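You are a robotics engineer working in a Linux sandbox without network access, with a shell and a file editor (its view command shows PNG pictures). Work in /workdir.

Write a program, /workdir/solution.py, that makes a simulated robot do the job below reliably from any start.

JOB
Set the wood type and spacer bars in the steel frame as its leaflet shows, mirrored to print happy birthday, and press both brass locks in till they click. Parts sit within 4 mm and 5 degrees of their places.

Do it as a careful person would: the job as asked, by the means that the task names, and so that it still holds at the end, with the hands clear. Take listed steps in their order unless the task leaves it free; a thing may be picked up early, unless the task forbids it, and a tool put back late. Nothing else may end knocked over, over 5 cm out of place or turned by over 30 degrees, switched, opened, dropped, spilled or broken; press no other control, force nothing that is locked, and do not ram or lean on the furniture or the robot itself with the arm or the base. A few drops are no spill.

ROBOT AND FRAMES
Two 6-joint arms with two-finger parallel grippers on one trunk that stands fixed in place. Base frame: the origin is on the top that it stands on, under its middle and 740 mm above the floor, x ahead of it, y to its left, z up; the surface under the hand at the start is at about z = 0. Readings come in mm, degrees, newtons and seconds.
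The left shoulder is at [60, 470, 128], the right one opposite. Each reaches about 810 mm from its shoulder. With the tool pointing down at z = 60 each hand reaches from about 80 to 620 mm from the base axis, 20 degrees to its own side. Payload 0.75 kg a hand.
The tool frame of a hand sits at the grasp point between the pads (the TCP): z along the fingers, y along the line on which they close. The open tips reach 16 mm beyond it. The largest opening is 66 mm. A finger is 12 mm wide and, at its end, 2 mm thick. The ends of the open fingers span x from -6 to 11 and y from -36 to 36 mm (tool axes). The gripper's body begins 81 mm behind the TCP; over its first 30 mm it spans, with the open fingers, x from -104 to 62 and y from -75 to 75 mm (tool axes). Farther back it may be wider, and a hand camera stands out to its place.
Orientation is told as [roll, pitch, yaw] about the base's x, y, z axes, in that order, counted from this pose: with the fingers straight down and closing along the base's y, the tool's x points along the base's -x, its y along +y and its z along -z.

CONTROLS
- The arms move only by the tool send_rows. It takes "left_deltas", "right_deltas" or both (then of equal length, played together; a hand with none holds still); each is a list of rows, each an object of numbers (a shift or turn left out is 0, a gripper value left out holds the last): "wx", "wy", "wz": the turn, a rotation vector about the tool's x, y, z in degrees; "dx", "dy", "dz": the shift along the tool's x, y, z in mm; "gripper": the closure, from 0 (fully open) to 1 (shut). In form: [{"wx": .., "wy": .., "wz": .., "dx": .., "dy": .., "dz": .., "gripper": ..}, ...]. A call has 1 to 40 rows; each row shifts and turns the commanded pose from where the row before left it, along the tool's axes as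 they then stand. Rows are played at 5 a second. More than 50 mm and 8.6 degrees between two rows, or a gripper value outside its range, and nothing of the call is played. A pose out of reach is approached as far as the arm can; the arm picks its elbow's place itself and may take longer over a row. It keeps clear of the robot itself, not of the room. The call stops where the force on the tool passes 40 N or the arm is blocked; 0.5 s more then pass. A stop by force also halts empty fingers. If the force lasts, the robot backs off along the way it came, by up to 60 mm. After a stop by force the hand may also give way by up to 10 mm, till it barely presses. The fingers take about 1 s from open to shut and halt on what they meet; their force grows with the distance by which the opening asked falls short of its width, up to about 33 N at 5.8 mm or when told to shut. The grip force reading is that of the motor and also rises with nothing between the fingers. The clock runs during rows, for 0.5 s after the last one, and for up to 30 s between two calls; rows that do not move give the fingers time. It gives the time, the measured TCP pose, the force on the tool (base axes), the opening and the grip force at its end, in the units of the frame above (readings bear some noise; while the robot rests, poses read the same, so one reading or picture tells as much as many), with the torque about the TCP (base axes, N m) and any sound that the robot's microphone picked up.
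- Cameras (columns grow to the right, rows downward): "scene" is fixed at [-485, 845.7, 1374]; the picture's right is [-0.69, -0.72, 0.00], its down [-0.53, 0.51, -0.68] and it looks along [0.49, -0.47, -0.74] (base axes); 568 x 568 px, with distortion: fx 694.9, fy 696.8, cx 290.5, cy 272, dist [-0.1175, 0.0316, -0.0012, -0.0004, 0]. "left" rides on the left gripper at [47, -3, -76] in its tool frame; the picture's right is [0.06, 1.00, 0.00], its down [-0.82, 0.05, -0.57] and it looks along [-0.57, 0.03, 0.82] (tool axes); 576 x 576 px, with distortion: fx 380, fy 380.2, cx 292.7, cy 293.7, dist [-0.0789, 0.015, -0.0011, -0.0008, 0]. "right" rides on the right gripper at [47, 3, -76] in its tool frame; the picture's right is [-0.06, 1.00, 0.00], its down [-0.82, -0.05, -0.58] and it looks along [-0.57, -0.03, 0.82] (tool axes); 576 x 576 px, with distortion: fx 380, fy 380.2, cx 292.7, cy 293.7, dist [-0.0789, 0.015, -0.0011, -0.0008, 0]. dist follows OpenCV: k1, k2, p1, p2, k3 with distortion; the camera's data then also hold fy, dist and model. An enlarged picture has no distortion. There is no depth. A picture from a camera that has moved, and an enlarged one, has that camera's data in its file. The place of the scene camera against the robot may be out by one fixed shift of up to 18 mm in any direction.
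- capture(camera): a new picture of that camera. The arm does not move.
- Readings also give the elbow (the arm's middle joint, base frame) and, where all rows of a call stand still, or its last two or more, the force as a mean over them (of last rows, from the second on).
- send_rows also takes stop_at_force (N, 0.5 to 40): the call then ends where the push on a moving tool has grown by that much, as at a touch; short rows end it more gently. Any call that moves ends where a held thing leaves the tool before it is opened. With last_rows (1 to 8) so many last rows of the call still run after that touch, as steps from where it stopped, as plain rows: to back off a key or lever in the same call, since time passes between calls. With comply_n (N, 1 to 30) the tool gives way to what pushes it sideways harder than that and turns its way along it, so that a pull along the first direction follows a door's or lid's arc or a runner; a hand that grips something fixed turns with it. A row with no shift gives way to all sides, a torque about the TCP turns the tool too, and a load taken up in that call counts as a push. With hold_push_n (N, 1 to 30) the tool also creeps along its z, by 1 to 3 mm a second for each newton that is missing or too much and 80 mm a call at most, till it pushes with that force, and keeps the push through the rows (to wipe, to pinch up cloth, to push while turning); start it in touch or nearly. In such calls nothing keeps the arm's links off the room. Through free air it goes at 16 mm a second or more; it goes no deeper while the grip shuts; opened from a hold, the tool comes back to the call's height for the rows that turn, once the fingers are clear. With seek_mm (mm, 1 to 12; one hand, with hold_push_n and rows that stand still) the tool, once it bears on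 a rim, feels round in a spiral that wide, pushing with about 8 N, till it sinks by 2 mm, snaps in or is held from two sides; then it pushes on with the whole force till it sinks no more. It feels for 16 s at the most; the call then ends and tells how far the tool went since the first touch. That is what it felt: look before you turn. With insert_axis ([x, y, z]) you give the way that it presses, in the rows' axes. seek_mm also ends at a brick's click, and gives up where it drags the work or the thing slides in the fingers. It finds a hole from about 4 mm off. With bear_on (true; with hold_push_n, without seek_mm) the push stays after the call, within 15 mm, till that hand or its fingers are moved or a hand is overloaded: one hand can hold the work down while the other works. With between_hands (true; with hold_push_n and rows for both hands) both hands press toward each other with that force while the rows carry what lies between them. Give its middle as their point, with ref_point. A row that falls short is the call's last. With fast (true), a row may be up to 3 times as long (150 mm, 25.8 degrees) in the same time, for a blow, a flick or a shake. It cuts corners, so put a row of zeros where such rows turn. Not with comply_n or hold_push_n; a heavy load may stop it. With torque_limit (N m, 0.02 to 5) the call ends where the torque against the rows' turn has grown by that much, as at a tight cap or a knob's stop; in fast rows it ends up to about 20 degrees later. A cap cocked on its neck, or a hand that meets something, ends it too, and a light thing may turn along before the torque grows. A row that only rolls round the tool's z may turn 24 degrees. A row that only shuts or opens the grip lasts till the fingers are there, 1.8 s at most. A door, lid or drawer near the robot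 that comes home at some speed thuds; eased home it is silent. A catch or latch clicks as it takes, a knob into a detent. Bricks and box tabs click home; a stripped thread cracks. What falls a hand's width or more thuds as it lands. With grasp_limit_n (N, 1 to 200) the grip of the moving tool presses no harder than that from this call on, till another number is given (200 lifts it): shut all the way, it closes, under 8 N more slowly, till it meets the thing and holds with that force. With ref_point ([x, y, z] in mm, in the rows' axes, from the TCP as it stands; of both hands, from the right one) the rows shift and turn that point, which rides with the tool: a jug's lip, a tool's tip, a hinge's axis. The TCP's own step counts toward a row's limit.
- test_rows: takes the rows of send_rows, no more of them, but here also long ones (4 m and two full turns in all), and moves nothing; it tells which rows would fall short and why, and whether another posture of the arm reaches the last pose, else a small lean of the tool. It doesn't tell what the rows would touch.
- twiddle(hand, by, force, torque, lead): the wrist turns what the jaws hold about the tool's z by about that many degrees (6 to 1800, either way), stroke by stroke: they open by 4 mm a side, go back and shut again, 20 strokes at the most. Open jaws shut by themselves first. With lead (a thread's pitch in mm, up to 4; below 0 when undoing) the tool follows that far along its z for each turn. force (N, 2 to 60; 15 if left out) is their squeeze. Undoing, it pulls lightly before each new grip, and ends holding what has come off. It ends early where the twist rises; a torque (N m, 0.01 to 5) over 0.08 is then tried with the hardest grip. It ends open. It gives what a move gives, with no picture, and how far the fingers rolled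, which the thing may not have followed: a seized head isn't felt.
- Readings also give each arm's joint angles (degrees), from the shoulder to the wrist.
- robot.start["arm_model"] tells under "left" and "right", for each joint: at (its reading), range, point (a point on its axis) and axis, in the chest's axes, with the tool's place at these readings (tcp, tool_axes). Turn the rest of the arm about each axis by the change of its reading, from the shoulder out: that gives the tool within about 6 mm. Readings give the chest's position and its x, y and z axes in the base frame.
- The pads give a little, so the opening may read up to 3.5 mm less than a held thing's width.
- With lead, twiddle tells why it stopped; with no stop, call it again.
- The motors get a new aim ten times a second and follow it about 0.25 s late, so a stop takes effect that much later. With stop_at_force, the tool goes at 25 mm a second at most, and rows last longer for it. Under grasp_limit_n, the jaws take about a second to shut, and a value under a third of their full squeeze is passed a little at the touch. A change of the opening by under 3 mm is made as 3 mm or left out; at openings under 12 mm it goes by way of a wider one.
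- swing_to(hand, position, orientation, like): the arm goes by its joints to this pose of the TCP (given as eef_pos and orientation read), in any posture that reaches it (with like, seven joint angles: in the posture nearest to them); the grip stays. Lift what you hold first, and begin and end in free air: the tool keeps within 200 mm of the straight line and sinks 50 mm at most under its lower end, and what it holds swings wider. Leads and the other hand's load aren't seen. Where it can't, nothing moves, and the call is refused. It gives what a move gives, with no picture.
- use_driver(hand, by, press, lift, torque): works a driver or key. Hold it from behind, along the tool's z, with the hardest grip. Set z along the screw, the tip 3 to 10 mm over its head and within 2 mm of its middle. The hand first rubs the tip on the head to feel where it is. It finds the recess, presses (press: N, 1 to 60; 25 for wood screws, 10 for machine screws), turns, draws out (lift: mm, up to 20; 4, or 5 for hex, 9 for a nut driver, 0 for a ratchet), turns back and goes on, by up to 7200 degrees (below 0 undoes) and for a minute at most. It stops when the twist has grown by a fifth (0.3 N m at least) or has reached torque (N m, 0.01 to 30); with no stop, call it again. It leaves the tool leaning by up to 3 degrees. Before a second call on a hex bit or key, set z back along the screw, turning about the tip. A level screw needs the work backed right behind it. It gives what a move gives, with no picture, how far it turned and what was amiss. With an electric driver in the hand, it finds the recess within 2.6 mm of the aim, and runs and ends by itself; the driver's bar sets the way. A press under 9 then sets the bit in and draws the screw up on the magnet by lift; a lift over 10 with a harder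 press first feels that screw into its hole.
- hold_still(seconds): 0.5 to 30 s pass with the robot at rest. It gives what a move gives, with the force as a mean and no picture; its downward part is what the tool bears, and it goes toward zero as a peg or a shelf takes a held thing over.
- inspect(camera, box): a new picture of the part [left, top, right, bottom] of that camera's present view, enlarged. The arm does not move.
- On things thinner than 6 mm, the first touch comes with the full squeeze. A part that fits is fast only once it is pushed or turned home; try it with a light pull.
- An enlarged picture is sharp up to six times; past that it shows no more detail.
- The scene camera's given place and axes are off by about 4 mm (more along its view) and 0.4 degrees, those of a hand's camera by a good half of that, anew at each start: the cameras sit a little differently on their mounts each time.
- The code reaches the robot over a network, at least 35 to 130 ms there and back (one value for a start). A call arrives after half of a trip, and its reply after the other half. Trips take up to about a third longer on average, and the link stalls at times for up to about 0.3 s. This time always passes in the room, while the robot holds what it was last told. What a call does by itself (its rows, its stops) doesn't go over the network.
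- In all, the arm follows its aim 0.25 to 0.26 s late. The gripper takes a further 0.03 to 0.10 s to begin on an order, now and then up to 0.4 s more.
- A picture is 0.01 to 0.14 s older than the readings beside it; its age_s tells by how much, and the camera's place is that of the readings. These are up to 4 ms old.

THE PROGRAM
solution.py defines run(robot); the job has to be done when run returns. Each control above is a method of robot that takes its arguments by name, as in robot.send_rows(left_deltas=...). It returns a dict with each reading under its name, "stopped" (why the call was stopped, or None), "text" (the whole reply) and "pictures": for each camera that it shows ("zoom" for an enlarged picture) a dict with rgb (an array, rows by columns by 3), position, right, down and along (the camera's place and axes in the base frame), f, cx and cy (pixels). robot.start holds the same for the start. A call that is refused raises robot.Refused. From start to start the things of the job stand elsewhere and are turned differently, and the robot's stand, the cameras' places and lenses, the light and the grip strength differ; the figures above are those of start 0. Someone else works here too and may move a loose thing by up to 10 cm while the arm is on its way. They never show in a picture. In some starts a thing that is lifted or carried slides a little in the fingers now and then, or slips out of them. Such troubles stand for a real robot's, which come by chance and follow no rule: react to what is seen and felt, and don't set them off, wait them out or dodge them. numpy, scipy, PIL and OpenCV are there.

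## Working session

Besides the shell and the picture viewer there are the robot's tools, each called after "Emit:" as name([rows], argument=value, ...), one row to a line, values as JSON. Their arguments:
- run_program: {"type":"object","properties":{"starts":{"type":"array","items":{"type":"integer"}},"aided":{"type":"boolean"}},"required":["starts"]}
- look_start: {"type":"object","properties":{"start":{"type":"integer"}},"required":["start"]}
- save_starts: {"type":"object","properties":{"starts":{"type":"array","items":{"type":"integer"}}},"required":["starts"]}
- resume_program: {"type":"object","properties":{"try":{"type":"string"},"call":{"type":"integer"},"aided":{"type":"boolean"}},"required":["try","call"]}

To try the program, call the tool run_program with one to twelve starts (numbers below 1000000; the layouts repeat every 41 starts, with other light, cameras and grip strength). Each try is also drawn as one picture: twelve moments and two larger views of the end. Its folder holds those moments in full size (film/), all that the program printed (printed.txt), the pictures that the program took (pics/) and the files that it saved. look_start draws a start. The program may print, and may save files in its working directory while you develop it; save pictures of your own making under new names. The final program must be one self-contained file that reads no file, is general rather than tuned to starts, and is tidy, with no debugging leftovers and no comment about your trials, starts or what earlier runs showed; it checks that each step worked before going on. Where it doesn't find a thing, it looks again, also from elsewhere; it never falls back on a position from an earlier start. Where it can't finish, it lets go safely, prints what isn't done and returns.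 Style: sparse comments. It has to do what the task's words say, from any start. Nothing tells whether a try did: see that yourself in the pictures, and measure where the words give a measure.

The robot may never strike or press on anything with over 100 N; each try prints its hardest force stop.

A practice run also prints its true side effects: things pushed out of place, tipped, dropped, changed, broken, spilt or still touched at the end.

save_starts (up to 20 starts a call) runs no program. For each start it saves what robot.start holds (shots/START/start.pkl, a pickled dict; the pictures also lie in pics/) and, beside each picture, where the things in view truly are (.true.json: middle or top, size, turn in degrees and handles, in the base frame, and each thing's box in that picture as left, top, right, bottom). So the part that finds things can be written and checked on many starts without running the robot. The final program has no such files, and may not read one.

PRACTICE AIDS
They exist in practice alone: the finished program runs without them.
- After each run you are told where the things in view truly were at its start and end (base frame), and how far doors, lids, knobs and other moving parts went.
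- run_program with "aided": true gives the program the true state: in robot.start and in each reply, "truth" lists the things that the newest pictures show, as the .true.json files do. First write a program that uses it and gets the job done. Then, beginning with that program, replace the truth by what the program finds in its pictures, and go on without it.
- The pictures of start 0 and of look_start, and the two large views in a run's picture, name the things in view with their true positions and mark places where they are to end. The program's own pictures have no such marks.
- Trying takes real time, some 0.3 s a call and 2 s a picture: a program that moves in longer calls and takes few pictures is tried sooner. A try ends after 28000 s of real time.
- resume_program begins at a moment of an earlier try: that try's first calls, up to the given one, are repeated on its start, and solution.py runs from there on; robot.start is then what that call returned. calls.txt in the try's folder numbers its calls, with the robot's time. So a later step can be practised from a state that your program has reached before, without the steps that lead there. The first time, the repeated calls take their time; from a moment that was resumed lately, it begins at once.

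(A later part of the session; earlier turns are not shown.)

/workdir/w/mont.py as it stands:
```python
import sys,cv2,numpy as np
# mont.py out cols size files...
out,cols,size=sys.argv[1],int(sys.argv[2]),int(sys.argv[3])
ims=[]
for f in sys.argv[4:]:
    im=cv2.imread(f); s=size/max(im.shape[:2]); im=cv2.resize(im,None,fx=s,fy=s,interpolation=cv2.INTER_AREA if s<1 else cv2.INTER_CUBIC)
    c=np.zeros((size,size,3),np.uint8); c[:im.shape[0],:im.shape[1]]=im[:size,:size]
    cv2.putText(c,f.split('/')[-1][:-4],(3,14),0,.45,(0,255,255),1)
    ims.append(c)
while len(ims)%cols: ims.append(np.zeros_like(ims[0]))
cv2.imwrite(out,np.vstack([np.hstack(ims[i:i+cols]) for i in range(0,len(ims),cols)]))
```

```bash
cd /workdir/runs; for s in 31; do grep -n "== step 17" 031_start$s/log.txt | head -1; awk '/== step 17/{f=1} f' 031_start$s/log.txt | head -130 | cut -c1-170; done
```

```text
190:== step 17 call 377 t 911.3 cpu 154
== step 17 call 377 t 911.3 cpu 154
  [379] sight F [326.9  -4.1   8.7  -0.1   0.2  -0.2] None
      [-30.7  68.4  19.6] -> [-36.9  66.7  18.5] [-3.6, 0.3, 0.1]
      [-30.7  44.9  19.6] -> [-37.   43.7  17.9] [-4.1, 2.3, 0.6]
      [-30.7  22.1  19.6] -> [-37.1  19.8  19.4] [-2.3, 0.2, -0.3]
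      [-30.7   3.   19.6] -> [-36.6   0.3  19.2] [-3.5, 0.6, -0.3]
      [-30.7 -16.4  19.6] -> [-36.7 -19.5  20.6] [-2.5, 1.1, 0.7]
      [-30.7 -37.5  19.6] -> [-36.7 -38.   19.1] [-1.3, 0.9, -1.1]
      [-30.7 -53.1  19.6] -> [-36.6 -53.7  17.7] [-2.1, 0.8, 0.0]
      [-30.7 -69.5  19.6] -> [-36.4 -71.9  20.1] [-2.9, 1.4, 0.1]
  [398] stroke 8 left [15.6 14.9 16.4 16.2 17.7 16.1 14.7 17.1]
  [400] sight F [328.   -4.1   9.6   0.1  -0.1  -0.2] None
      meas Y True [-0.6  0.  -0.2] q0.65 
  [403] inspect bar@[398, -244, 17] 431/156 -> bar@[398, -244, 18] 448/179 whole 0.91
  [408] pick right True open 15.8/17.0 tilt 25 q [ 16.   6. 114.  32.  56.  88.] 
FAULT 2 (-5, 0, 12, 0)
  [410] sight F [328.5  -4.    9.2   0.   -0.1  -0.1] G [-0.2  0.   0.2] pad [  0.1 -35.1   5.4] q0.78
      [-5.  0. 18. -0.  0. -0.] -> [-5.6 -0.  19.3  0.1 -0.1 -0.1] 
      [-5.  0. 12. -0.  0. -0.] -> [-6.5  0.2 14.2  0.1  0.   0.1] 
== step 18 call 414 t 1009.2 cpu 158
  [416] sight F [328.8  -4.1   9.2  -0.    0.2  -0.2] None
      meas bar True [-1.1  0.9  0.1] q0.66 slide 1.5
  [418] sight F [328.9  -3.8   8.6   0.1   0.3  -0.2] None
      [-42.3 -59.8  15.6] -> [-42.3 -55.5  25.2] [-0.8, -2.0, 6.0]
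      [-42.3  60.2  15.6] -> [-42.6  63.1  24.1] [-1.9, -2.9, 6.1]
  [424] stroke 2 right [22. 21.]
== step 18 call 424 t 1033.9 cpu 159
  [426] inspect lock_@[532, -328, 14] 271/52 -> lock_@[532, -328, 13] 308/57 whole 1.00
  [431] pick right True open 44.0/45.0 tilt -46 q [  -0.   21.  102.   60.   53. -104.] rest [ 278.9 -193.5   20. ]
  [439] inspect lock@[279, -193, 20] 308/0 -> lock@[280, -192, 19] 220/64 whole 1.00
  [442] pick right True open 12.5/13.0 tilt 25 q [ 62.  17.  98. -14.  85. -41.] 
  [444] sight F [328.3  -3.3   9.3  -0.1  -0.   -0.2] G [ 0.3  3.1 -0.5] pad [ 0.  -1.2  7.7] q0.74
      [-3.  -4.  10.5 -9.  -0.  -0. ] -> [-2.5 -3.7 10.  -9.1 -0.1 -0.1] 
      [ 4. -4.  9. -9. -0. -0.] -> [ 3.5 -4.9  8.9 -9.  -0.2  0.2] 
      [ 3.  -4.   3.5 -9.  -0.  -0. ] -> [ 2.2 -4.7  6.  -8.7  0.   0.1] 
      [ 3.   5.   2.5 -9.  -0.  -0. ] -> [ 2.4  0.5  1.8 -9.5  0.3  0. ] 
      [ 2.  4. -0. -3. -0.  0.] -> [ 2.   0.5  1.2 -3.1  0.2  0.1] 
      [ 0.5  1.5 -2.5 -0.  -0.   0. ] -> [ 2.1  0.1  1.   0.3 -0.1  0.1] 
  [453] sight F [327.9  -4.    8.1  -0.1  -0.1  -0.1] None
      meas lock True [ 0.4  0.2 -0.3] q0.80 
== step 19 call 453 t 1107.2 cpu 165
  [455] inspect lock_@[500, -129, 15] 175/0 -> lock_@[500, -129, 15] 306/63 whole 0.90
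  [459] pick right True open 44.0/45.0 tilt 35 q [  41.   22.   95.  -15.   29. -154.] rest [ 278.9 -193.5   20. ]
  [467] inspect lock@[279, -193, 20] 306/0 -> lock@[282, -195, 20] 221/63 whole 1.00
  [470] pick right True open 12.5/13.0 tilt 25 q [ 59.  18.  94. -10.  89. -32.] 
  [472] sight F [328.4  -3.7   9.5  -0.1  -0.   -0.5] G [-0.1 -0.8  0.4] pad [ 0.2  1.1 10.1] q0.74
      [-3.  -4.  10.5 -9.   0.  -0. ] -> [-1.4 -5.2 10.4 -9.  -0.1  0. ] 
      [ 4. -4.  9. -9.  0. -0.] -> [ 2.9 -4.   7.7 -9.1 -0.   0.2] 
      [ 3.  -4.   3.5 -9.   0.  -0. ] -> [ 1.6 -2.8  4.7 -8.7 -0.1  0.2] 
      [ 3.   5.   2.5 -9.   0.  -0. ] -> [ 3.   1.4  2.  -9.9  0.2  0.2] 
      [ 2.  4. -0. -3. -0. -0.] -> [ 3.2  1.8  2.2 -3.3 -0.1  0. ] 
      [ 0.5  1.5 -2.5  0.  -0.  -0. ] -> [ 3.4  1.7  2.4  0.2 -0.4 -0.1] 
  [483] sight F [328.7  -2.8   9.4  -0.1   0.2  -0.3] None
      meas lock True [ 2.9  0.  -0.7] q0.80 
== step 20 call 483 t 1181.9 cpu 170
  [485] sight F [328.7  -3.3   8.7  -0.    0.   -0.4] None
      [-62.5 -41.3  14.5] -> [-61.9 -39.6  28.3] [-2.1, -5.8, 14.3]
  SOUND 490 heard snap
      [-62.5 -41.3   6.5] -> [-61.1 -38.1  27.2] [-4.7, -9.3, 20.7]
== step 21 call 491 t 1199.7 cpu 170
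  [494] sight F [328.3  -2.8   8.3  -0.1   0.1  -0.3] None
      [-60.1  43.5  14.5] -> [-58.6  41.4  27.1] [-2.4, 4.5, 9.3]
      [-60.1  43.5   6.5] -> [-58.3  40.7  27.2] [-4.3, 6.3, 18.6]
      [-60.1  43.5  -0.5] -> [-57.5  39.3  27.6] [-4.2, 9.5, 27.1]
  STOP 500 stopped in row 3 (left hand): the force on the tool passed its limit at 45 N (the readings are from after the stop); the commanded pose is now the measured one
Trying again: the arm was stopped
== step 21 call 501 t 1220.6 cpu 171
  [503] sight F [328.5  -2.8   8.3  -0.    0.1  -0.3] None
      [-60.1  43.5  14.5] -> [-59.2  41.   27.1] [-2.8, 5.2, 11.9]
      [-60.1  43.5   6.5] -> [-58.1  38.7  27. ] [-2.3, 7.1, 18.7]
      [-60.1  43.5  -0.5] -> [-56.8  37.8  27.3] [-3.8, 10.2, 26.9]
  STOP 508 stopped in row 4 (left hand): the force on the tool passed its limit at 46 N (the readings are from after the stop); the commanded pose is now the measured one
Trying again: the arm was stopped
== step 21 call 509 t 1235.2 cpu 171
  [511] sight F [328.5  -4.3   8.7  -0.   -0.   -0.2] None
      [-60.1  43.5  14.5] -> [-60.4  41.5  26.7] [-0.8, 3.3, 11.3]
      [-60.1  43.5   6.5] -> [-60.1  41.1  26.6] [-4.9, 9.3, 18.4]
      [-60.1  43.5  -0.5] -> [-59.6  39.9  26.6] [-5.7, 12.4, 26.7]
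  STOP 517 stopped in row 3 (left hand): the force on the tool passed its limit at 48 N (the readings are from after the stop); the commanded pose is now the measured one
Trying again: the arm was stopped
== step 21 call 518 t 1250.9 cpu 171
  [520] sight F [328.6  -3.8   8.   -0.1   0.1  -0.2] None
      [-60.1  43.5  14.5] -> [-58.5  39.7  27.6] [-0.5, 2.9, 5.6]
      [-60.1  43.5   6.5] -> [-57.9  38.9  27.5] [-3.3, 5.8, 19.0]
      [-60.1  43.5  -0.5] -> [-57.5  38.3  27.3] [-5.2, 11.4, 25.7]
  STOP 527 stopped in row 3 (left hand): the force on the tool passed its limit at 46 N (the readings are from after the stop); the commanded pose is now the measured one
Trying again: the arm was stopped
== step 21 call 528 t 1268.2 cpu 172
  [530] sight F [329.1  -4.9   8.7  -0.1  -0.1  -0.1] None
      [-60.1  43.5  14.5] -> [-59.3  42.   26.7] [-3.5, 5.6, 13.9]
      [-60.1  43.5   6.5] -> [-58.1  39.1  26.7] [-3.3, 8.4, 20.8]
      [-60.1  43.5  -0.5] -> [-57.   37.5  26.8] [-7.0, 13.2, 30.3]
  STOP 535 stopped in row 3 (left hand): the force on the tool passed its limit at 43 N (the readings are from after the stop); the commanded pose is now the measured one
Trying again: the arm was stopped
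== step 21 call 536 t 1282.3 cpu 172
  [538] sight F [328.9  -4.2   8.   -0.1   0.1  -0.2] None
      [-60.1  43.5  14.5] -> [-58.   39.2  27.5] [-1.8, 1.4, 5.9]
      [-60.1  43.5   6.5] -> [-57.8  38.9  27.2] [-4.0, 7.7, 18.6]
      [-60.1  43.5  -0.5] -> [-56.7  37.   27.3] [-6.3, 13.1, 26.9]
  STOP 543 stopped in row 3 (left hand): the force on the tool passed its limit at 48 N (the readings are from after the stop); the commanded pose is now the measured one
Trying again: the arm was stopped
== step 21 call 544 t 1296.8 cpu 172
  [546] sight F [329.3  -5.4   8.5  -0.1  -0.   -0.1] None
      [-60.1  43.5  14.5] -> [-58.9  40.6  27.2] [-2.2, 3.2, 10.7]
      [-60.1  43.5   6.5] -> [-58.7  40.   26.9] [-3.9, 7.9, 23.1]
      [-60.1  43.5  -0.5] -> [-58.7  39.8  26.9] [-5.4, 14.6, 29.6]
  STOP 551 stopped in row 4 (left hand): the force on the tool passed its limit at 41 N (the readings are from after the stop); the commanded pose is now the measured one
Trying again: the arm was stopped
== step 21 call 552 t 1311.3 cpu 172
  [554] sight F [329.2  -5.2   8.2  -0.1   0.1  -0.1] None
      [-60.1  43.5  14.5] -> [-60.9  40.3  27.4] [-2.4, 5.4, 9.7]
      [-60.1  43.5   6.5] -> [-59.5  37.9  27.2] [-2.6, 7.8, 19.0]
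  STOP 560 stopped in row 4 (left hand): the force on the tool passed its limit at 42 N (the readings are from after the stop); the commanded pose is now the measured one
Trying again: the arm was stopped
== step 21 call 561 t 1326.9 cpu 173
  [563] sight F [329.7  -6.3   8.8  -0.1  -0.1  -0. ] None
      [-60.1  43.5  14.5] -> [-59.   39.8  27. ] [-1.4, 3.8, 10.9]
      [-60.1  43.5   6.5] -> [-57.8  38.   26.8] [-3.1, 5.9, 16.7]
      [-60.1  43.5  -0.5] -> [-57.5  37.5  26.6] [-4.8, 9.2, 24.6]
  STOP 569 stopped in row 3 (left hand): the force on the tool passed its limit at 46 N (the readings are from after the stop); the commanded pose is now the measured one
Trying again: the arm was stopped
== step 21 call 570 t 1342.9 cpu 173
  [572] sight F [329.9  -6.9   8.5  -0.1  -0.   -0. ] None
      [-60.1  43.5  14.5] -> [-58.3  40.   27.1] [-2.5, 4.7, 9.2]
      [-60.1  43.5   6.5] -> [-57.4  38.4  26.8] [-3.3, 6.5, 16.8]
      [-60.1  43.5  -0.5] -> [-57.   37.4  27.1] [-4.6, 8.4, 25.2]
  STOP 577 stopped in row 4 (left hand): the force on the tool passed its limit at 46 N (the readings are from after the stop); the commanded pose is now the measured one
Trying again: the arm was stopped
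== step 21 call 578 t 1357.7 cpu 173
  [580] sight F [329.6  -5.6   7.9  -0.1   0.1  -0.1] None
```

```bash
cd /workdir/w; python3 mont.py /tmp/m.png 4 400 $(for s in 31 32 34 35 36 39 40 78 41 42 43 52; do ls ../runs/031_start$s/pics/*.png | sort -t/ -k5 -n | tail -1; done); ls ../runs/031_start31 ../runs/031_start31/film
```

```text
../runs/031_start31:
calls.txt
dev.pkl
film
film.png
log.txt
pics
printed.txt
solution.py
state0.pkl
state1.pkl
state10.pkl
state11.pkl
state12.pkl
state13.pkl
state14.pkl
state15.pkl
state16.pkl
state17.pkl
state18.pkl
state19.pkl
state2.pkl
state20.pkl
state21.pkl
state3.pkl
state4.pkl
state5.pkl
state6.pkl
state7.pkl
state8.pkl
state9.pkl

../runs/031_start31/film:
00_0s.png
01_43s.png
02_85s.png
03_169s.png
04_245s.png
05_354s.png
06_545s.png
07_755s.png
08_986s.png
09_1155s.png
10_1351s.png
11_1546s.png
```

View /tmp/m.png

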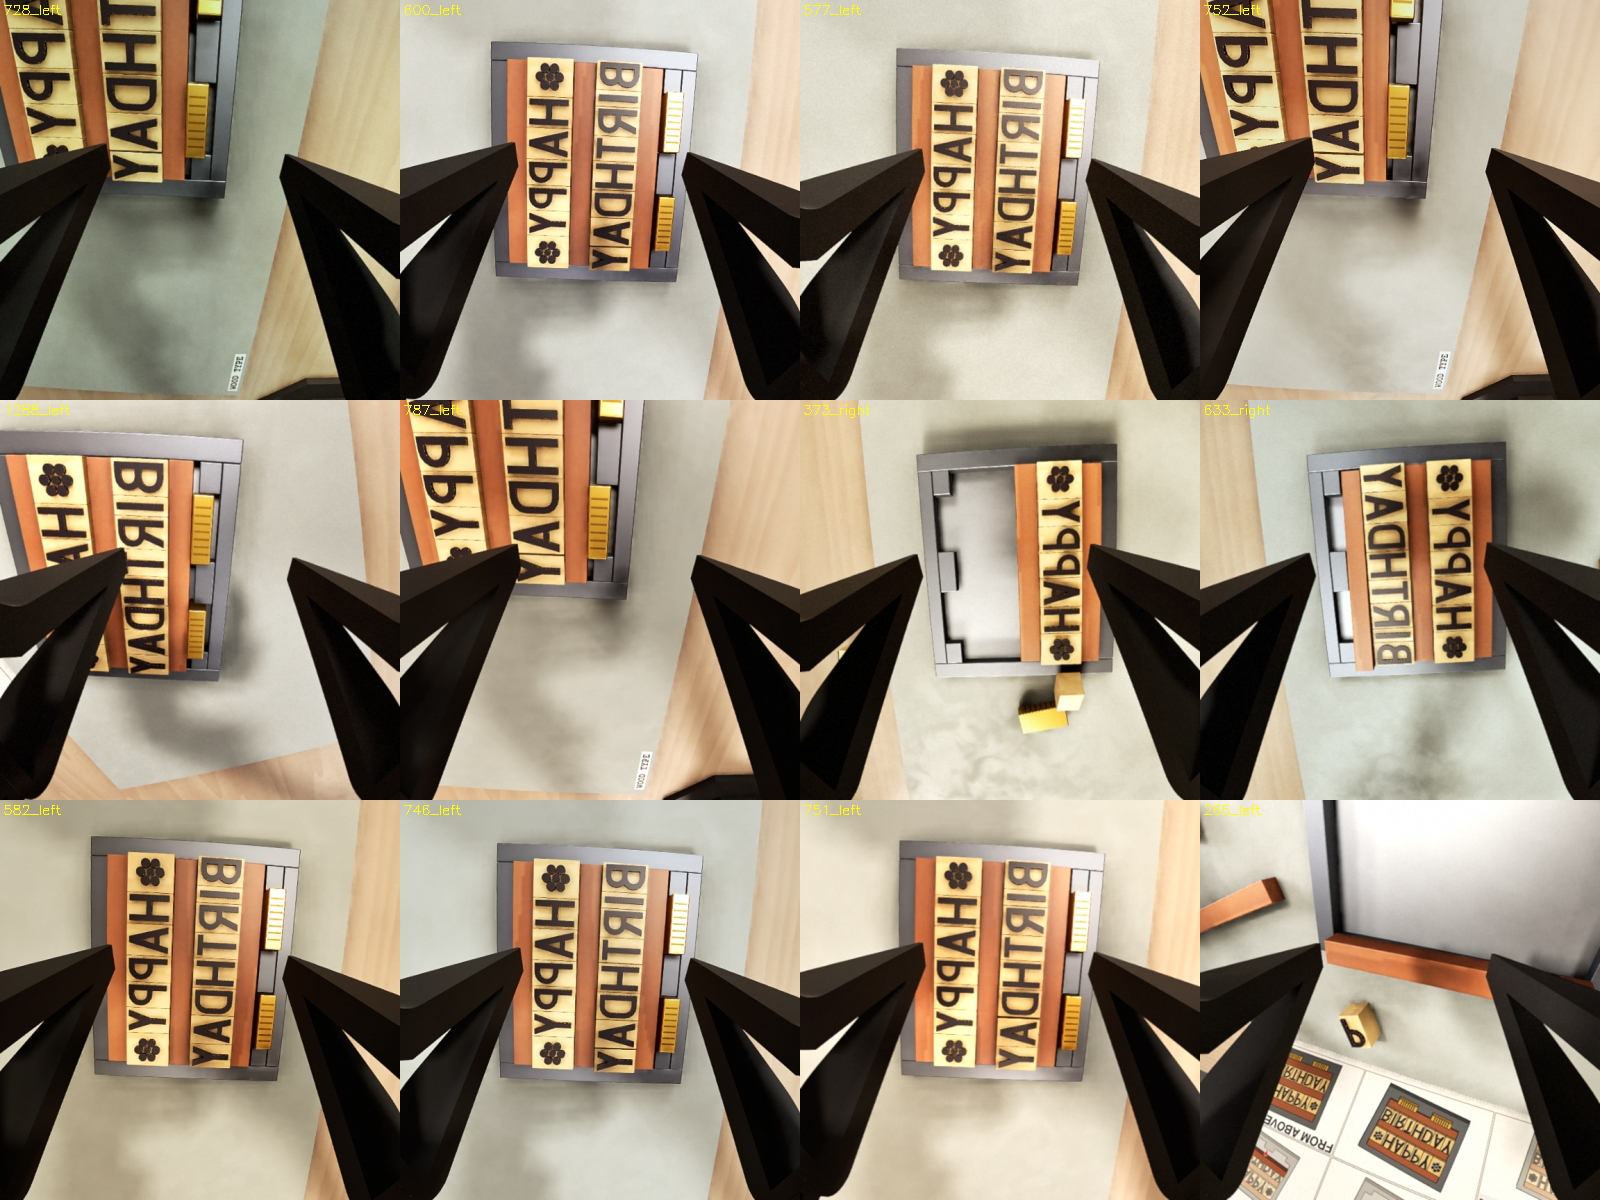

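```bash
cd /workdir/w; python3 - <<'E'
import cv2,glob,numpy as np
ims=[]
for s,box in ((31,(200,0,400,300)),(35,(200,0,400,300)),(39,(200,0,400,300)),(32,(300,100,450,400))):
    fs=sorted(glob.glob(f'../runs/031_start{s}/pics/*.png'),key=lambda f:int(f.split('/')[-1].split('_')[0]))
    im=cv2.imread(fs[-1]);x0,y0,x1,y1=box
    ims.append(cv2.resize(im[y0:y1,x0:x1],None,fx=2.4,fy=2.4,interpolation=cv2.INTER_CUBIC))
cv2.imwrite('/tmp/m.png',np.hstack(ims))
E
for s in 35 39; do awk '/== step 17/{f=1} f' ../runs/031_start$s/log.txt | head -75 | cut -c1-150 | grep -v inspect; done
```

```text
== step 17 call 381 t 923.7 cpu 131
  [383] sight F [321.9  -5.4   8.2   0.    0.3  -0.2] None
      [-30.7  72.3  19.6] -> [-36.8  74.1  19.7] [-0.6, 1.1, -0.2]
      [-30.7  48.4  19.6] -> [-36.8  52.   19.7] [-1.2, 1.4, -0.8]
      [-30.7  25.4  19.6] -> [-36.7  27.4  19.4] [-1.1, -0.6, 0.8]
      [-30.7   4.5  19.6] -> [-36.6   5.1  18.4] [-2.7, -2.4, 0.3]
      [-30.7 -15.9  19.6] -> [-36.4 -13.5  19.1] [-2.9, -1.8, -0.7]
      [-30.7 -35.7  19.6] -> [-36.1 -34.9  18.6] [-3.2, -0.5, 0.2]
      [-30.7 -52.2  19.6] -> [-36.1 -50.8  18.8] [-1.8, -1.0, -1.1]
      [-30.7 -71.1  19.6] -> [-35.9 -69.8  19.5] [-1.8, -0.2, -1.0]
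  [400] stroke 8 right [16.7 16.7 16.5 15.4 16.2 15.6 15.8 16.5]
  [402] sight F [323.   -4.4   9.5  -0.1   0.2  -0.3] None
      meas Y True [-0.3  1.9  0.1] q0.76 
  [408] pick right True open 15.9/17.0 tilt 25 q [ 18.  30.  77.  -7.  96. -22.] 
FAULT 2 (7, 0, 22, 0)
  [410] sight F [323.6  -5.7   8.7  -0.   -0.   -0.6] G [ 1.3 -1.8  0.5] pad [  0.5 -34.1   4.6] q0.79
      [ 7.  0. 28. -0. -0. -0.] -> [ 7.2  0.3 28.3  0.1 -0.1  0.1] 
      [ 7.  0. 22. -0. -0. -0.] -> [ 6.8  1.  25.7  0.5 -0.2  0.1] 
== step 18 call 414 t 1021.0 cpu 137
  [416] sight F [323.1  -4.4   9.3  -0.1   0.2  -0.4] None
      meas bar True [-1.   0.9  0.2] q0.65 slide 1.5
  [418] sight F [323.3  -5.2   8.8   0.1   0.5  -0.3] None
      [-42.2 -59.8  15.6] -> [-42.9 -59.3  21.1] [-2.1, -1.0, 3.2]
      [-42.2  60.2  15.6] -> [-41.5  62.1  21.1] [-0.6, -1.5, 1.6]
  [423] stroke 2 right [18.  18.1]
== step 18 call 423 t 1044.5 cpu 138
  [429] pick right True open 44.1/45.0 tilt 41 q [  3.  10. 116.  48.  64.  61.] rest [ 300.5 -193.2   20. ]
  [439] pick right True open 12.3/13.0 tilt 25 q [ 59.  17.  96. -15.  85. -43.] 
  [441] sight F [324.1  -3.3   8.4   0.   -0.1  -0.5] G [ 0.1  0.1 -0. ] pad [1.  1.6 9.2] q0.83
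      [-3.  -4.  10.5 -9.   0.   0. ] -> [-3.4 -4.1 11.9 -8.7 -0.2  0.2] 
      [ 4. -4.  9. -9.  0.  0.] -> [ 2.5 -4.2  9.3 -8.8  0.   0.5] 
      [ 3.  -4.   3.5 -9.   0.   0. ] -> [ 3.4 -2.9  6.  -8.5 -0.2  0.3] 
      [ 3.   5.   2.5 -9.   0.   0. ] -> [ 3.6  0.1  3.6 -9.7  0.1  0.1] 
      [ 2.  4. -0. -3.  0. -0.] -> [ 3.6 -0.7  1.2 -3.5 -0.1  0.1] 
      [ 0.5  1.5 -2.5 -0.   0.  -0. ] -> [ 3.6 -0.6  1.2  0.1 -0.4  0. ] 
  [450] sight F [322.8  -4.5   8.5  -0.   -0.1  -0.4] None
      meas lock True [2.8 0.9 2.8] q0.50 
== step 19 call 450 t 1117.0 cpu 142
  [456] pick right True open 21.0/22.0 tilt 17 q [ 14.  50.  41.   9. 107. -12.] rest [ 300.5 -193.2   15.5]
  [467] pick right True open 44.1/45.0 tilt 40 q [ 69.  18. 104. -35.  79. -54.] rest [ 300.5 -193.2   20. ]
  [477] pick right True open 12.3/13.0 tilt 25 q [ 59.  17.  96. -15.  85. -44.] 
  [479] sight F [323.2  -4.3   9.5  -0.1  -0.1  -0.4] G [ 0.1 -3.6 -0.1] pad [1.  0.6 8.6] q0.83
      [-3.  -4.  10.5 -9.  -0.   0. ] -> [-2.4 -2.5 11.6 -8.7 -0.1  0. ] 
      [ 4. -4.  9. -9. -0.  0.] -> [ 3.2 -4.4 10.2 -9.   0.1  0.3] 
      [ 3.  -4.   3.5 -9.  -0.   0. ] -> [ 3.3 -3.2  3.8 -8.7 -0.   0.1] 
      [ 3.   5.   2.5 -9.  -0.   0. ] -> [ 3.6  2.1  3.7 -9.2  0.3  0.1] 
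      [ 2.  4.  0. -3. -0.  0.] -> [ 3.7  1.5  1.6 -3.2 -0.1 -0.1] 
      [ 0.5  1.5 -2.5  0.  -0.   0. ] -> [ 3.6  1.3 -0.   0.1 -0.4 -0.1] 
  [488] sight F [323.7  -3.6   9.4  -0.2   0.1  -0.5] None
      meas lock False [0. 0. 0.] q0.40 
  [490] sight F [323.6  -4.2   9.4  -0.2   0.1  -0.5] None
      meas lock True [ 3.  -0.6  0.4] q0.63 
== step 20 call 490 t 1228.3 cpu 152
  [492] sight F [323.4  -3.7   8.7  -0.   -0.   -0.4] None
      [-58.3 -42.7  14.5] -> [-57.  -40.3  24.3] [-0.6, -1.7, 7.1]
      [-58.3 -42.7   6.5] -> [-56.6 -39.7  24. ] [-2.7, -6.7, 17.3]
      [-58.3 -42.7  -0.5] -> [-56.4 -39.4  24. ] [-6.3, -12.9, 28.2]
      [-58.3 -42.7  -6.5] -> [-54.9 -36.6  23.6] [-6.0, -12.4, 31.4]
  [500] sight F [323.2  -3.6   9.5  -0.2   0.1  -0.5] None
Trying again: a lock does not click
== step 20 call 500 t 1250.6 cpu 153
  [502] sight F [323.7  -3.7   8.6   0.   -0.   -0.5] None
      [-58.2 -42.9  14.5] -> [-56.4 -39.4  24.4] [-0.8, -0.4, 4.8]
      [-58.2 -42.9   6.5] -> [-56.1 -38.9  24. ] [-1.9, -5.5, 16.6]
      [-58.2 -42.9  -0.5] -> [-56.  -38.8  23.9] [-6.4, -13.9, 25.3]
      [-58.2 -42.9  -6.5] -> [-54.2 -35.5  24. ] [-6.7, -13.6, 28.4]
  [511] sight F [323.4  -2.8   9.4  -0.1   0.1  -0.6] None
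Trying again: a lock does not click
== step 20 call 511 t 1274.0 cpu 153
== step 17 call 415 t 1007.5 cpu 154
  [417] sight F [326.7  -1.9   8.9   0.   -0.   -0.5] None
      [-30.7  72.1  19.6] -> [-39.   74.1  18.4] [-2.1, -1.5, -0.9]
      [-30.7  47.8  19.6] -> [-39.1  49.7  19.4] [-2.9, -0.4, -0.7]
      [-30.7  25.7  19.6] -> [-39.1  27.6  18.6] [-2.1, -0.6, -0.6]
      [-30.7   2.7  19.6] -> [-39.    3.7  18.8] [-2.3, -1.1, -0.3]
      [-30.7 -18.1  19.6] -> [-38.8 -17.2  17.6] [-2.0, -1.8, -1.4]
      [-30.7 -38.1  19.6] -> [-38.7 -35.6  18.3] [-3.5, 1.3, 0.4]
      [-30.7 -53.1  19.6] -> [-38.7 -50.8  18.3] [-3.8, 1.0, -0.2]
      [-30.7 -69.3  19.6] -> [-38.8 -68.1  17.5] [-2.9, -1.0, -0.5]
  [434] stroke 8 right [15.4 16.4 15.6 15.8 14.7 15.3 15.3 14.6]
  [436] sight F [326.6  -1.9   9.3   0.1   0.1  -0.4] None
      meas Y True [-0.2  1.5 -0.2] q0.77 
  [442] pick right True open 15.9/17.0 tilt 24 q [19. 24. 87.  7. 92. 19.] 
FAULT 2 (-12, 0, 12, 3)
  [444] sight F [325.8  -2.1   8.9  -0.   -0.   -0.5] G [ 0.3 -1.   0.2] pad [  0.1 -34.1   5. ] q0.77
      [-12.   0.  18.  -0.  -0.   3.] -> [-10.3  -0.   18.    0.1  -0.1   2.8] 
      [-12.   0.  12.  -0.  -0.   3.] -> [-11.3  -0.1  12.9   0.2   0.1   2.7] 
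== step 18 call 448 t 1103.7 cpu 159
  [450] sight F [326.   -2.1   9.    0.1   0.1  -0.4] None
      meas bar True [-1.   1.1  0.1] q0.63 slide 1.5
  [452] sight F [326.8  -2.2   8.7  -0.    0.2  -0.5] None
      [-42.2 -59.8  15.6] -> [-40.5 -56.4  24.9] [-2.5, -3.2, 8.3]
      [-42.2  60.2  15.6] -> [-40.4  63.3  25.3] [0.1, 0.5, 3.9]
  [457] stroke 2 right [21.8 22.3]
== step 18 call 457 t 1127.4 cpu 159
  [464] pick left True open 44.0/45.0 tilt -15 q [47. 50. 39.  3. 77. -5.] rest [278.7 181.7  15.5]
  [475] pick left True open 44.0/45.0 tilt 40 q [ 42.  31.  83.  19. 104.  25.] rest [278.7 181.7  20. ]
  [485] pick left True open 12.4/13.0 tilt 25 q [ 59.  20.  92. -11.  91. -27.] 
  [487] sight F [326.4  -2.1   9.4   0.1  -0.1  -0.5] G [-0.7  0.3 -0.8] pad [1.1 0.1 8.7] q0.86
      [-3.   4.  10.5  9.  -0.   0. ] -> [-3.6  5.7 10.4  9.1  0.1  0.1] 
      [ 4.  4.  9.  9. -0.  0.] -> [ 2.7  5.4  9.3  9.1 -0.  -0.1] 
      [ 3.   4.   3.5  9.  -0.   0. ] -> [ 3.   4.9  4.6  9.1 -0.   0.1] 
      [ 3.  -5.   2.5  9.  -0.   0. ] -> [ 3.4 -1.8  2.7  9.5  0.2  0.1] 
      [ 2. -4.  0.  3. -0.  0.] -> [ 3.6 -1.5  1.8  3.3  0.   0.1] 
      [ 0.5 -1.5 -2.5 -0.  -0.   0. ] -> [ 3.7 -1.2  2.1 -0.3 -0.3  0.2] 
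  [496] sight F [326.3  -2.3   9.4   0.2  -0.1  -0.5] None
      meas lock True [ 3.3 -0.5  0.4] q0.73 
== step 19 call 496 t 1227.4 cpu 167
  [503] pick right True open 44.0/45.0 tilt -1 q [20. 26. 81. -0. 72.  4.] rest [ 278.7 -193.3   15.5]
  [514] pick right True open 44.0/45.0 tilt 39 q [ 42.  29.  86.  17. 100.  27.] rest [ 278.7 -193.3   20. ]
  [524] pick right True open 12.4/13.0 tilt 25 q [ 62.  17.  97. -17.  84. -37.] 
  [526] sight F [326.   -1.2  10.   -0.2   0.   -0.4] G [ 0.5 -2.6 -0.6] pad [ 0.   0.6 11.1] q0.74
      [-3.  -4.  10.5 -9.   0.  -0. ] -> [-2.7 -3.  11.3 -8.7 -0.1  0. ] 
      [ 4. -4.  9. -9.  0. -0.] -> [ 3.9 -4.7  9.8 -9.   0.1  0.2] 
      [ 3.  -4.   3.5 -9.   0.  -0. ] -> [ 3.1 -4.3  4.2 -9.1 -0.1  0.2] 
      [ 3.   5.   2.5 -9.   0.  -0. ] -> [ 4.4  1.   3.8 -9.5  0.   0.1] 
      [ 2.  4. -0. -3.  0.  0.] -> [ 4.3  0.4  1.6 -3.3 -0.   0. ] 
      [ 0.5  1.5 -2.5 -0.  -0.   0. ] -> [ 4.3  0.3  1.   0.1 -0.2 -0. ] 
  [535] sight F [326.3   0.   10.7  -0.3  -0.1  -0.5] None
      meas lock True [ 2.2 -0.5  4.3] q0.48 
== step 20 call 535 t 1339.8 cpu 182
  [537] sight F [326.4  -1.8   9.1  -0.   -0.   -0.5] None
      [-59.9 -44.3  14.5] -> [-58.8 -41.8  27.1] [-1.1, -4.8, 11.1]
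      [-59.9 -44.3   6.5] -> [-58.6 -41.2  27. ] [-4.3, -8.8, 19.9]
      [-59.9 -44.3  -0.5] -> [-58.  -41.   27.1] [-7.4, -15.6, 26.8]
      [-59.9 -44.3  -6.5] -> [-55.7 -36.7  27.1] [-5.4, -12.3, 31.3]
  [545] sight F [326.4  -1.6   9.1   0.1   0.1  -0.5] None
Trying again: a lock does not click
== step 20 call 545 t 1361.5 cpu 183
  [547] sight F [326.4  -1.1   9.1   0.   -0.   -0.5] None
      [-59.2 -43.5  14.5] -> [-59.1 -41.7  27.1] [-2.2, -5.5, 9.6]
      [-59.2 -43.5   6.5] -> [-58.4 -40.7  26.9] [-4.1, -10.0, 19.7]
      [-59.2 -43.5  -0.5] -> [-56.8 -39.4  27.1] [-4.9, -13.3, 28.2]
      [-59.2 -43.5  -6.5] -> [-54.6 -36.   26.9] [-5.3, -13.2, 31.6]
  [555] sight F [326.4  -0.9   9.3   0.    0.1  -0.6] None
Trying again: a lock does not click
== step 20 call 555 t 1383.3 cpu 184
```

View /tmp/m.png

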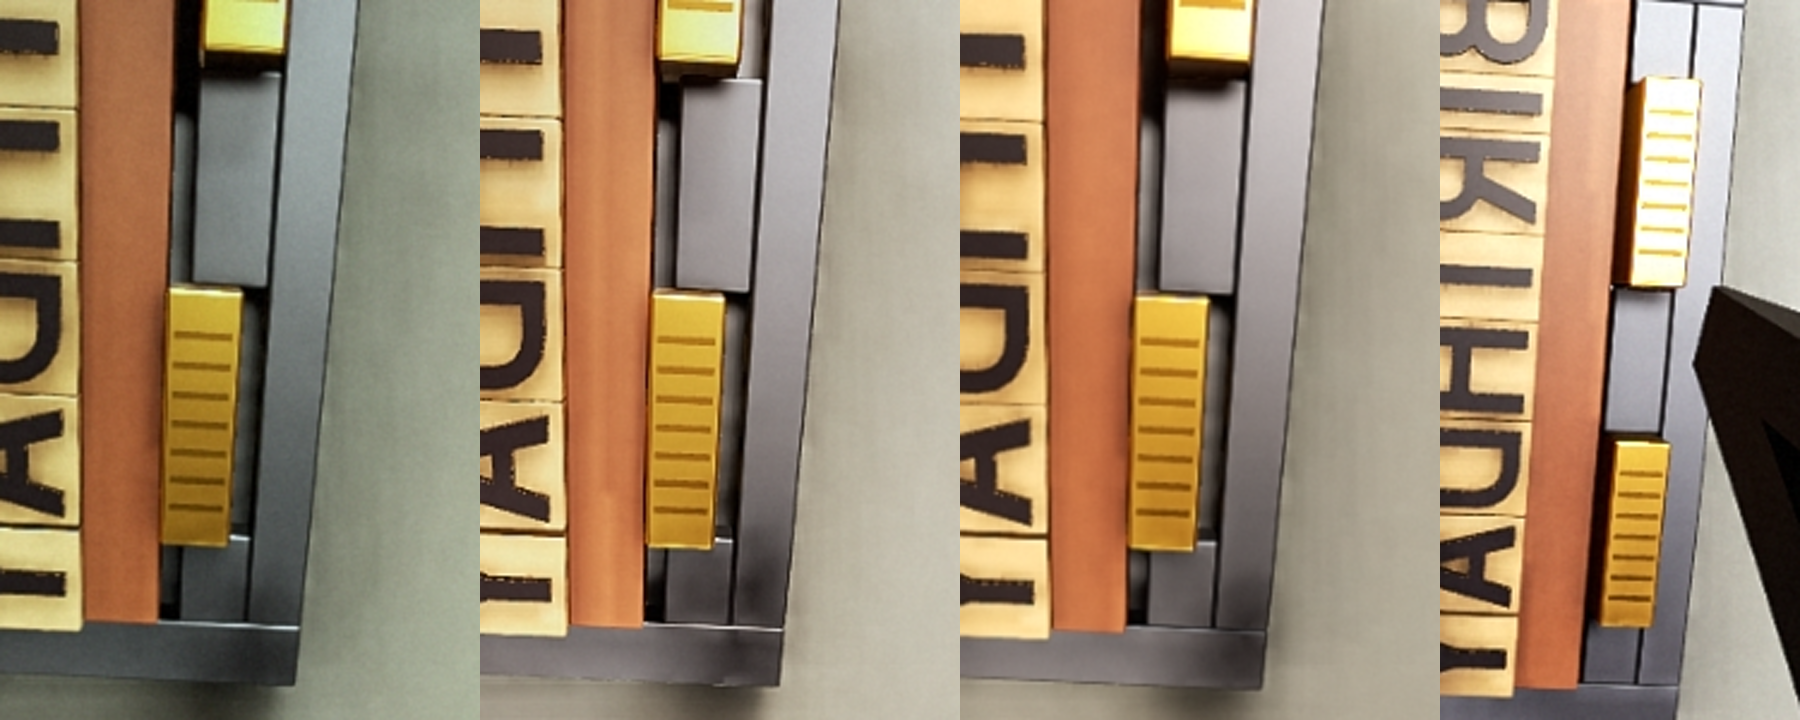

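```bash
cd /workdir/runs; grep -v "^      \[" 031_start40/log.txt | awk '/== step 8/{f=1} f' | cut -c1-170 | head -120
```

```text
== step 8 call 218 t 499.8 cpu 104
  [221] inspect bar@[402, -288, 16] 483/170 -> bar@[401, -288, 17] 422/0 whole 0.89
  [226] inspect bar@[477, 363, 13] 291/98 -> None
  [228] inspect bar@[525, 217, 16] 441/47 -> bar@[525, 216, 16] 464/120 whole 0.96
  [233] pick left True open 15.8/17.0 tilt 25 q [  39.   18.   96.  -23.   46. -129.] 
FAULT 1 (0, -5, 10, 0)
  STOP 234 stopped in row 6 (left hand): the held thing left the tool; the commanded pose is now the measured one
  SOUND 234 heard thud
Trying again: the bar slipped out of the hand
== step 8 call 236 t 557.8 cpu 126
  [238] sight F [329.8 -48.8   9.   -0.1   0.    0.5] None
  [238] stray_in bar None
  [241] sight F [330.6 -49.2   8.5  -0.    0.2   0.5] None
  [241] stray_in bar None
  [243] sight F [329.4 -48.6   8.9  -0.1   0.1   0.5] None
      meas flower True [-7.1  0.6 -0.5] q0.75 
== step 8 call 243 t 577.7 cpu 130
  [245] inspect bar@[526, 187, 17] 510/54 -> bar@[526, 186, 16] 508/0 whole 0.84
  [247] inspect bar@[526, 186, 16] 508/0 -> bar@[526, 186, 16] 334/0 whole 0.80
  [250] inspect bar@[401, -288, 17] 422/0 -> bar@[402, -287, 17] 616/149 whole 1.00
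  [254] pick right True open 15.8/17.0 tilt 24 q [  9.   4. 116.  29.  59.  83.] 
  [256] sight F [328.5 -48.1   9.2  -0.1  -0.2   0.6] G [-0.2  2.   0.4] pad [  0.1 -34.7   6.3] q0.75
== step 9 call 261 t 631.3 cpu 143
  [263] sight F [329.1 -48.2   9.3   0.   -0.2   0.7] None
      meas bar True [-18.2   0.6   0.1] q0.88 slide 1.5
  [265] sight F [327.9 -48.5   9.    0.   -0.    0.7] None
  [270] stroke 2 right [20.2 20.9]
== step 9 call 270 t 654.8 cpu 144
  [272] sight F [328.8 -47.4   8.6  -0.1  -0.5   0.6] None
  [275] stroke 1 right [6.4]
  [277] sight F [329.3 -48.3   9.   -0.   -0.1   0.6] None
      meas bar False [-0.3  0.7 -0.1] q0.81 slide -46.5
  [279] sight F [329.2 -48.1   9.1  -0.1  -0.1   0.6] None
      meas bar False [-0.2  0.7 -0. ] q0.80 slide -46.5
  [281] sight F [328.8 -48.6   9.    0.1  -0.    0.8] None
      meas bar False [-0.1  0.7 -0.1] q0.72 slide -46.5
Trying again: the bar does not stand as it should
== step 9 call 281 t 677.7 cpu 145
  [283] sight F [329.5 -48.2   9.1  -0.   -0.2   0.6] None
      meas bar False [-0.3  0.8 -0.1] q0.80 slide -46.5
  [285] sight F [329.  -48.3   9.3  -0.   -0.2   0.6] None
      meas bar False [-0.2  0.6 -0.1] q0.81 slide -46.5
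  [287] sight F [328.5 -48.2   9.1   0.1  -0.1   0.7] None
      meas bar False [-0.   0.7 -0.1] q0.74 slide -46.5
  [289] sight F [327.1 -48.7   8.8  -0.1   0.1   0.7] None
  [292] stroke 1 right [17.2]
  [294] sight F [328.9 -48.4   9.   -0.1  -0.1   0.7] None
      meas bar False [-0.3  0.8 -0.3] q0.73 slide -46.5
  [296] sight F [329.1 -48.2   9.1  -0.1  -0.2   0.6] None
      meas bar False [-0.2  0.6 -0.1] q0.80 slide -46.5
  [298] sight F [328.7 -48.6   9.1   0.1  -0.    0.7] None
      meas bar False [-0.1  0.7 -0.1] q0.71 slide -46.5
  [300] sight F [326.8 -48.8   8.9  -0.1   0.1   0.6] None
  [303] stroke 1 right [20.7]
  [305] sight F [329.4 -48.1   9.1  -0.1  -0.2   0.6] None
      meas bar False [-0.2  0.7 -0.1] q0.77 slide -46.5
  [307] sight F [329.2 -47.9   9.1  -0.1  -0.1   0.7] None
      meas bar False [-0.2  0.6 -0. ] q0.80 slide -46.5
  [309] sight F [328.4 -48.1   9.1   0.1   0.    0.7] None
      meas bar False [-0.2  0.6 -0.1] q0.71 slide -46.5
  [311] sight F [326.9 -48.7   8.7  -0.1   0.1   0.7] None
  [314] stroke 1 right [17.8]
  [316] sight F [329.6 -48.1   9.4  -0.   -0.2   0.6] None
      meas bar False [-0.4  0.9 -0.3] q0.72 slide -46.5
  [318] sight F [329.3 -47.7   9.3  -0.   -0.1   0.6] None
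      meas bar False [-0.3  0.6 -0.1] q0.79 slide -46.5
  [320] sight F [328.8 -48.2   9.    0.    0.    0.7] None
      meas bar False [-0.3  0.6 -0.2] q0.69 slide -46.5
  [322] sight F [327.  -48.8   8.8  -0.1   0.1   0.7] None
  [325] stroke 1 right [20.8]
Trying again: a bar does not lie as it should
== step 8 call 326 t 774.8 cpu 148
  [328] sight F [329.7 -48.2   9.   -0.   -0.2   0.6] None
  [328] stray_in bar ('bar@[337, -47, 23] 547/0', array([-0., -0.,  1.]), np.float64(0.72))
== step 8 call 328 t 778.0 cpu 152
Traceback (most recent call last):
  File "solution.py", line 1945, in work
    self.advance()
    ~~~~~~~~~~~~^^
  File "solution.py", line 2064, in advance
    adv()
    ~~~^^
  File "solution.py", line 1900, in advance
    self.clear_out()
    ~~~~~~~~~~~~~~^^
  File "solution.py", line 1721, in clear_out
    raise Failure(f"the {self.strays[-1].part.name} lies amiss in the frame and cannot be gripped")
<run_path>.Failure: the bar lies amiss in the frame and cannot be gripped
```

View /workdir/runs/031_start40/film.png

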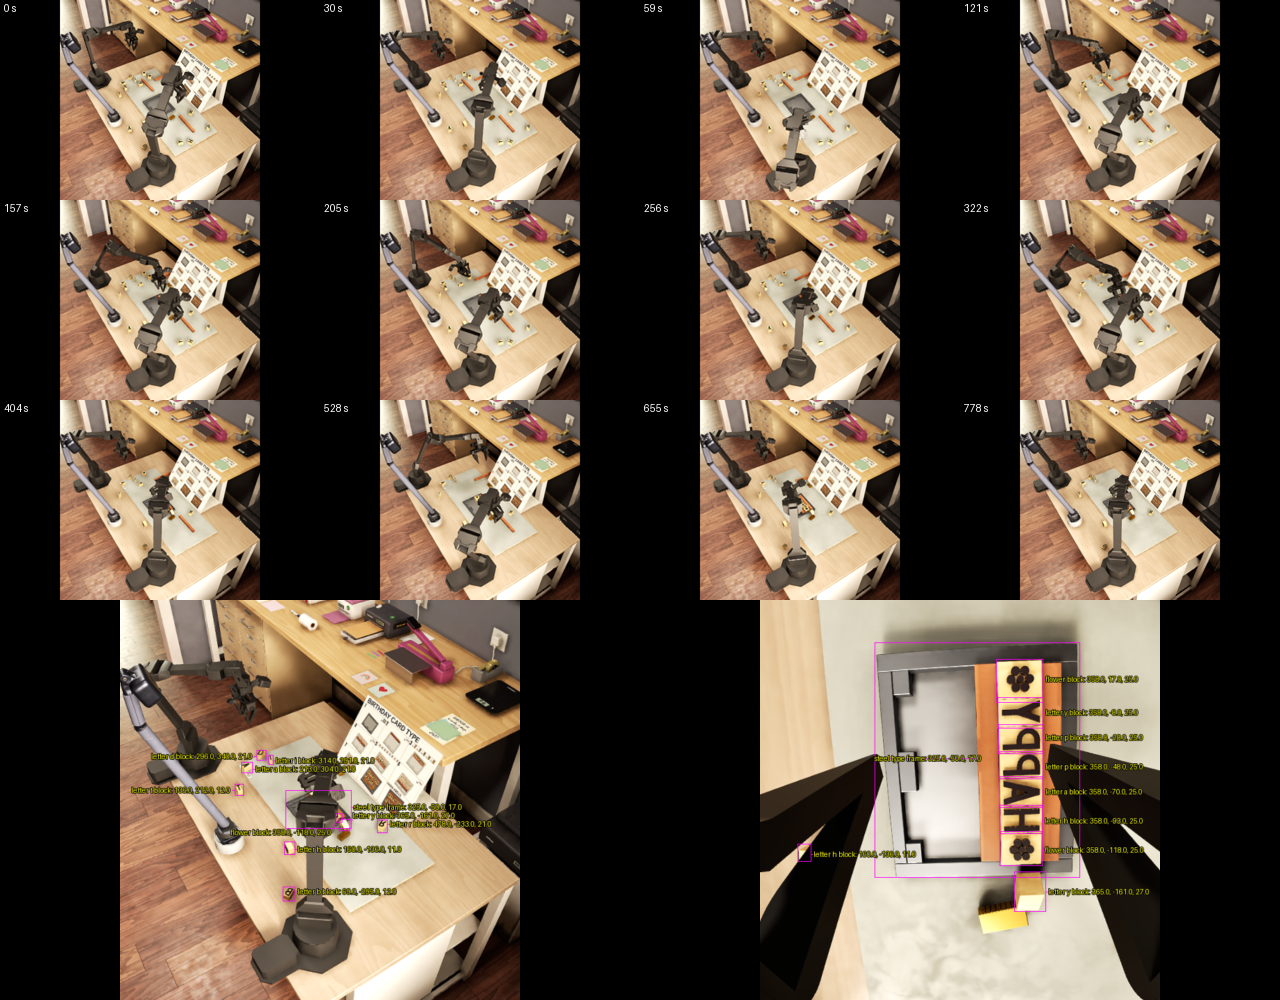

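```bash
cd /workdir/w; cat runlib.py lib.py; ls t_*.py; cat t_slide.py 2>/dev/null | head -60
```

```text
exec(open('/workdir/w/lib.py').read())
import pickle,json,glob,os
from PIL import Image
class R0:
    Refused=Exception
    def __init__(s,start): s.start=start
def load_run(d):
    D=pickle.load(open(d+'/dev.pkl','rb'))
    files=sorted([f for f in glob.glob(d+'/pics/*.png') if not os.path.basename(f).startswith('000_')],key=lambda f:int(os.path.basename(f).split('_')[0]))
    files=files[len(files)-len(D['views']):]
    out={}
    for (n,v),f in zip(sorted(D['views'].items()),files):
        j=json.load(open(f[:-3]+'json'));j['rgb']=np.array(Image.open(f).convert('RGB'))
        V=View(j,v['T']);V.tool=v['tool'];V.open=V.free.copy();V.state=v['state'];V.file=f;V.op=v['op'];V.arm=v['arm']
        for P in finger_points(v['op'],1.0): V.cover(V.free,apply(V.tool,P))
        out[n]=V
    return out,D['moves']
_d=open('/workdir/w/dev.py').read()
exec(_d[_d.index('def freeze'):_d.index('VIEWS=')]);exec(_d[_d.index('def desc'):_d.index('def instrument')])
def offline(S):
    if isinstance(S,str): S=pickle.load(open(S,'rb'))
    job=Job(R0({f'{n}_{k}':v for n,s in(('left',1),('right',-1)) for k,v in dict(orientation=[0,0,0],eef_pos=[300,200*s,200],opening=66).items()}));thaw(job,S);return job
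import glob,pickle,sys,time,json
for f in sorted(glob.glob('/workdir/w/src/*.py')): exec(compile(open(f).read(),f,'exec'))
np.set_printoptions(precision=2,suppress=True,linewidth=200)
def jts(r,h): return np.delete(np.array(r[h+'_joint angles']),2)
def draw(view,shape,T,im,fit=None,col=(0,255,0)):
    seen=fit.seen if fit else ~hidden(shape.P,apply(inv(T),view.eye),shape.solids)
    k=im.shape[0]/576
    for i,(u,v) in enumerate(view.project(apply(T,shape.P[seen]))):
        m=fit.match[i] if fit else 1
        if abs(u)<2000 and abs(v)<2000: cv2.circle(im,(round((u+.5)*k-.5),round((v+.5)*k-.5)),1,(255*(1-m),255*m,0) if fit else col,-1)
def save(ims,cols,name='/workdir/w/a.png'):
    ims=list(ims);ims+=[ims[0]*0]*(-len(ims)%cols)
    cv2.imwrite(name,np.vstack([np.hstack(ims[i:i+cols]) for i in range(0,len(ims),cols)])[...,::-1])
t_cal.py
t_col.py
t_col2.py
t_ends.py
t_ends2.py
t_eval.py
t_eval2.py
t_find.py
t_geo.py
t_glyph.py
t_lock.py
t_meas.py
t_mv.py
t_o.py
t_o2.py
t_pics.py
t_plan.py
t_play.py
t_prof.py
t_reach.py
t_rep.py
t_stray.py
t_surv.py
t_tip.py
t_trust.py
t_x.py
```

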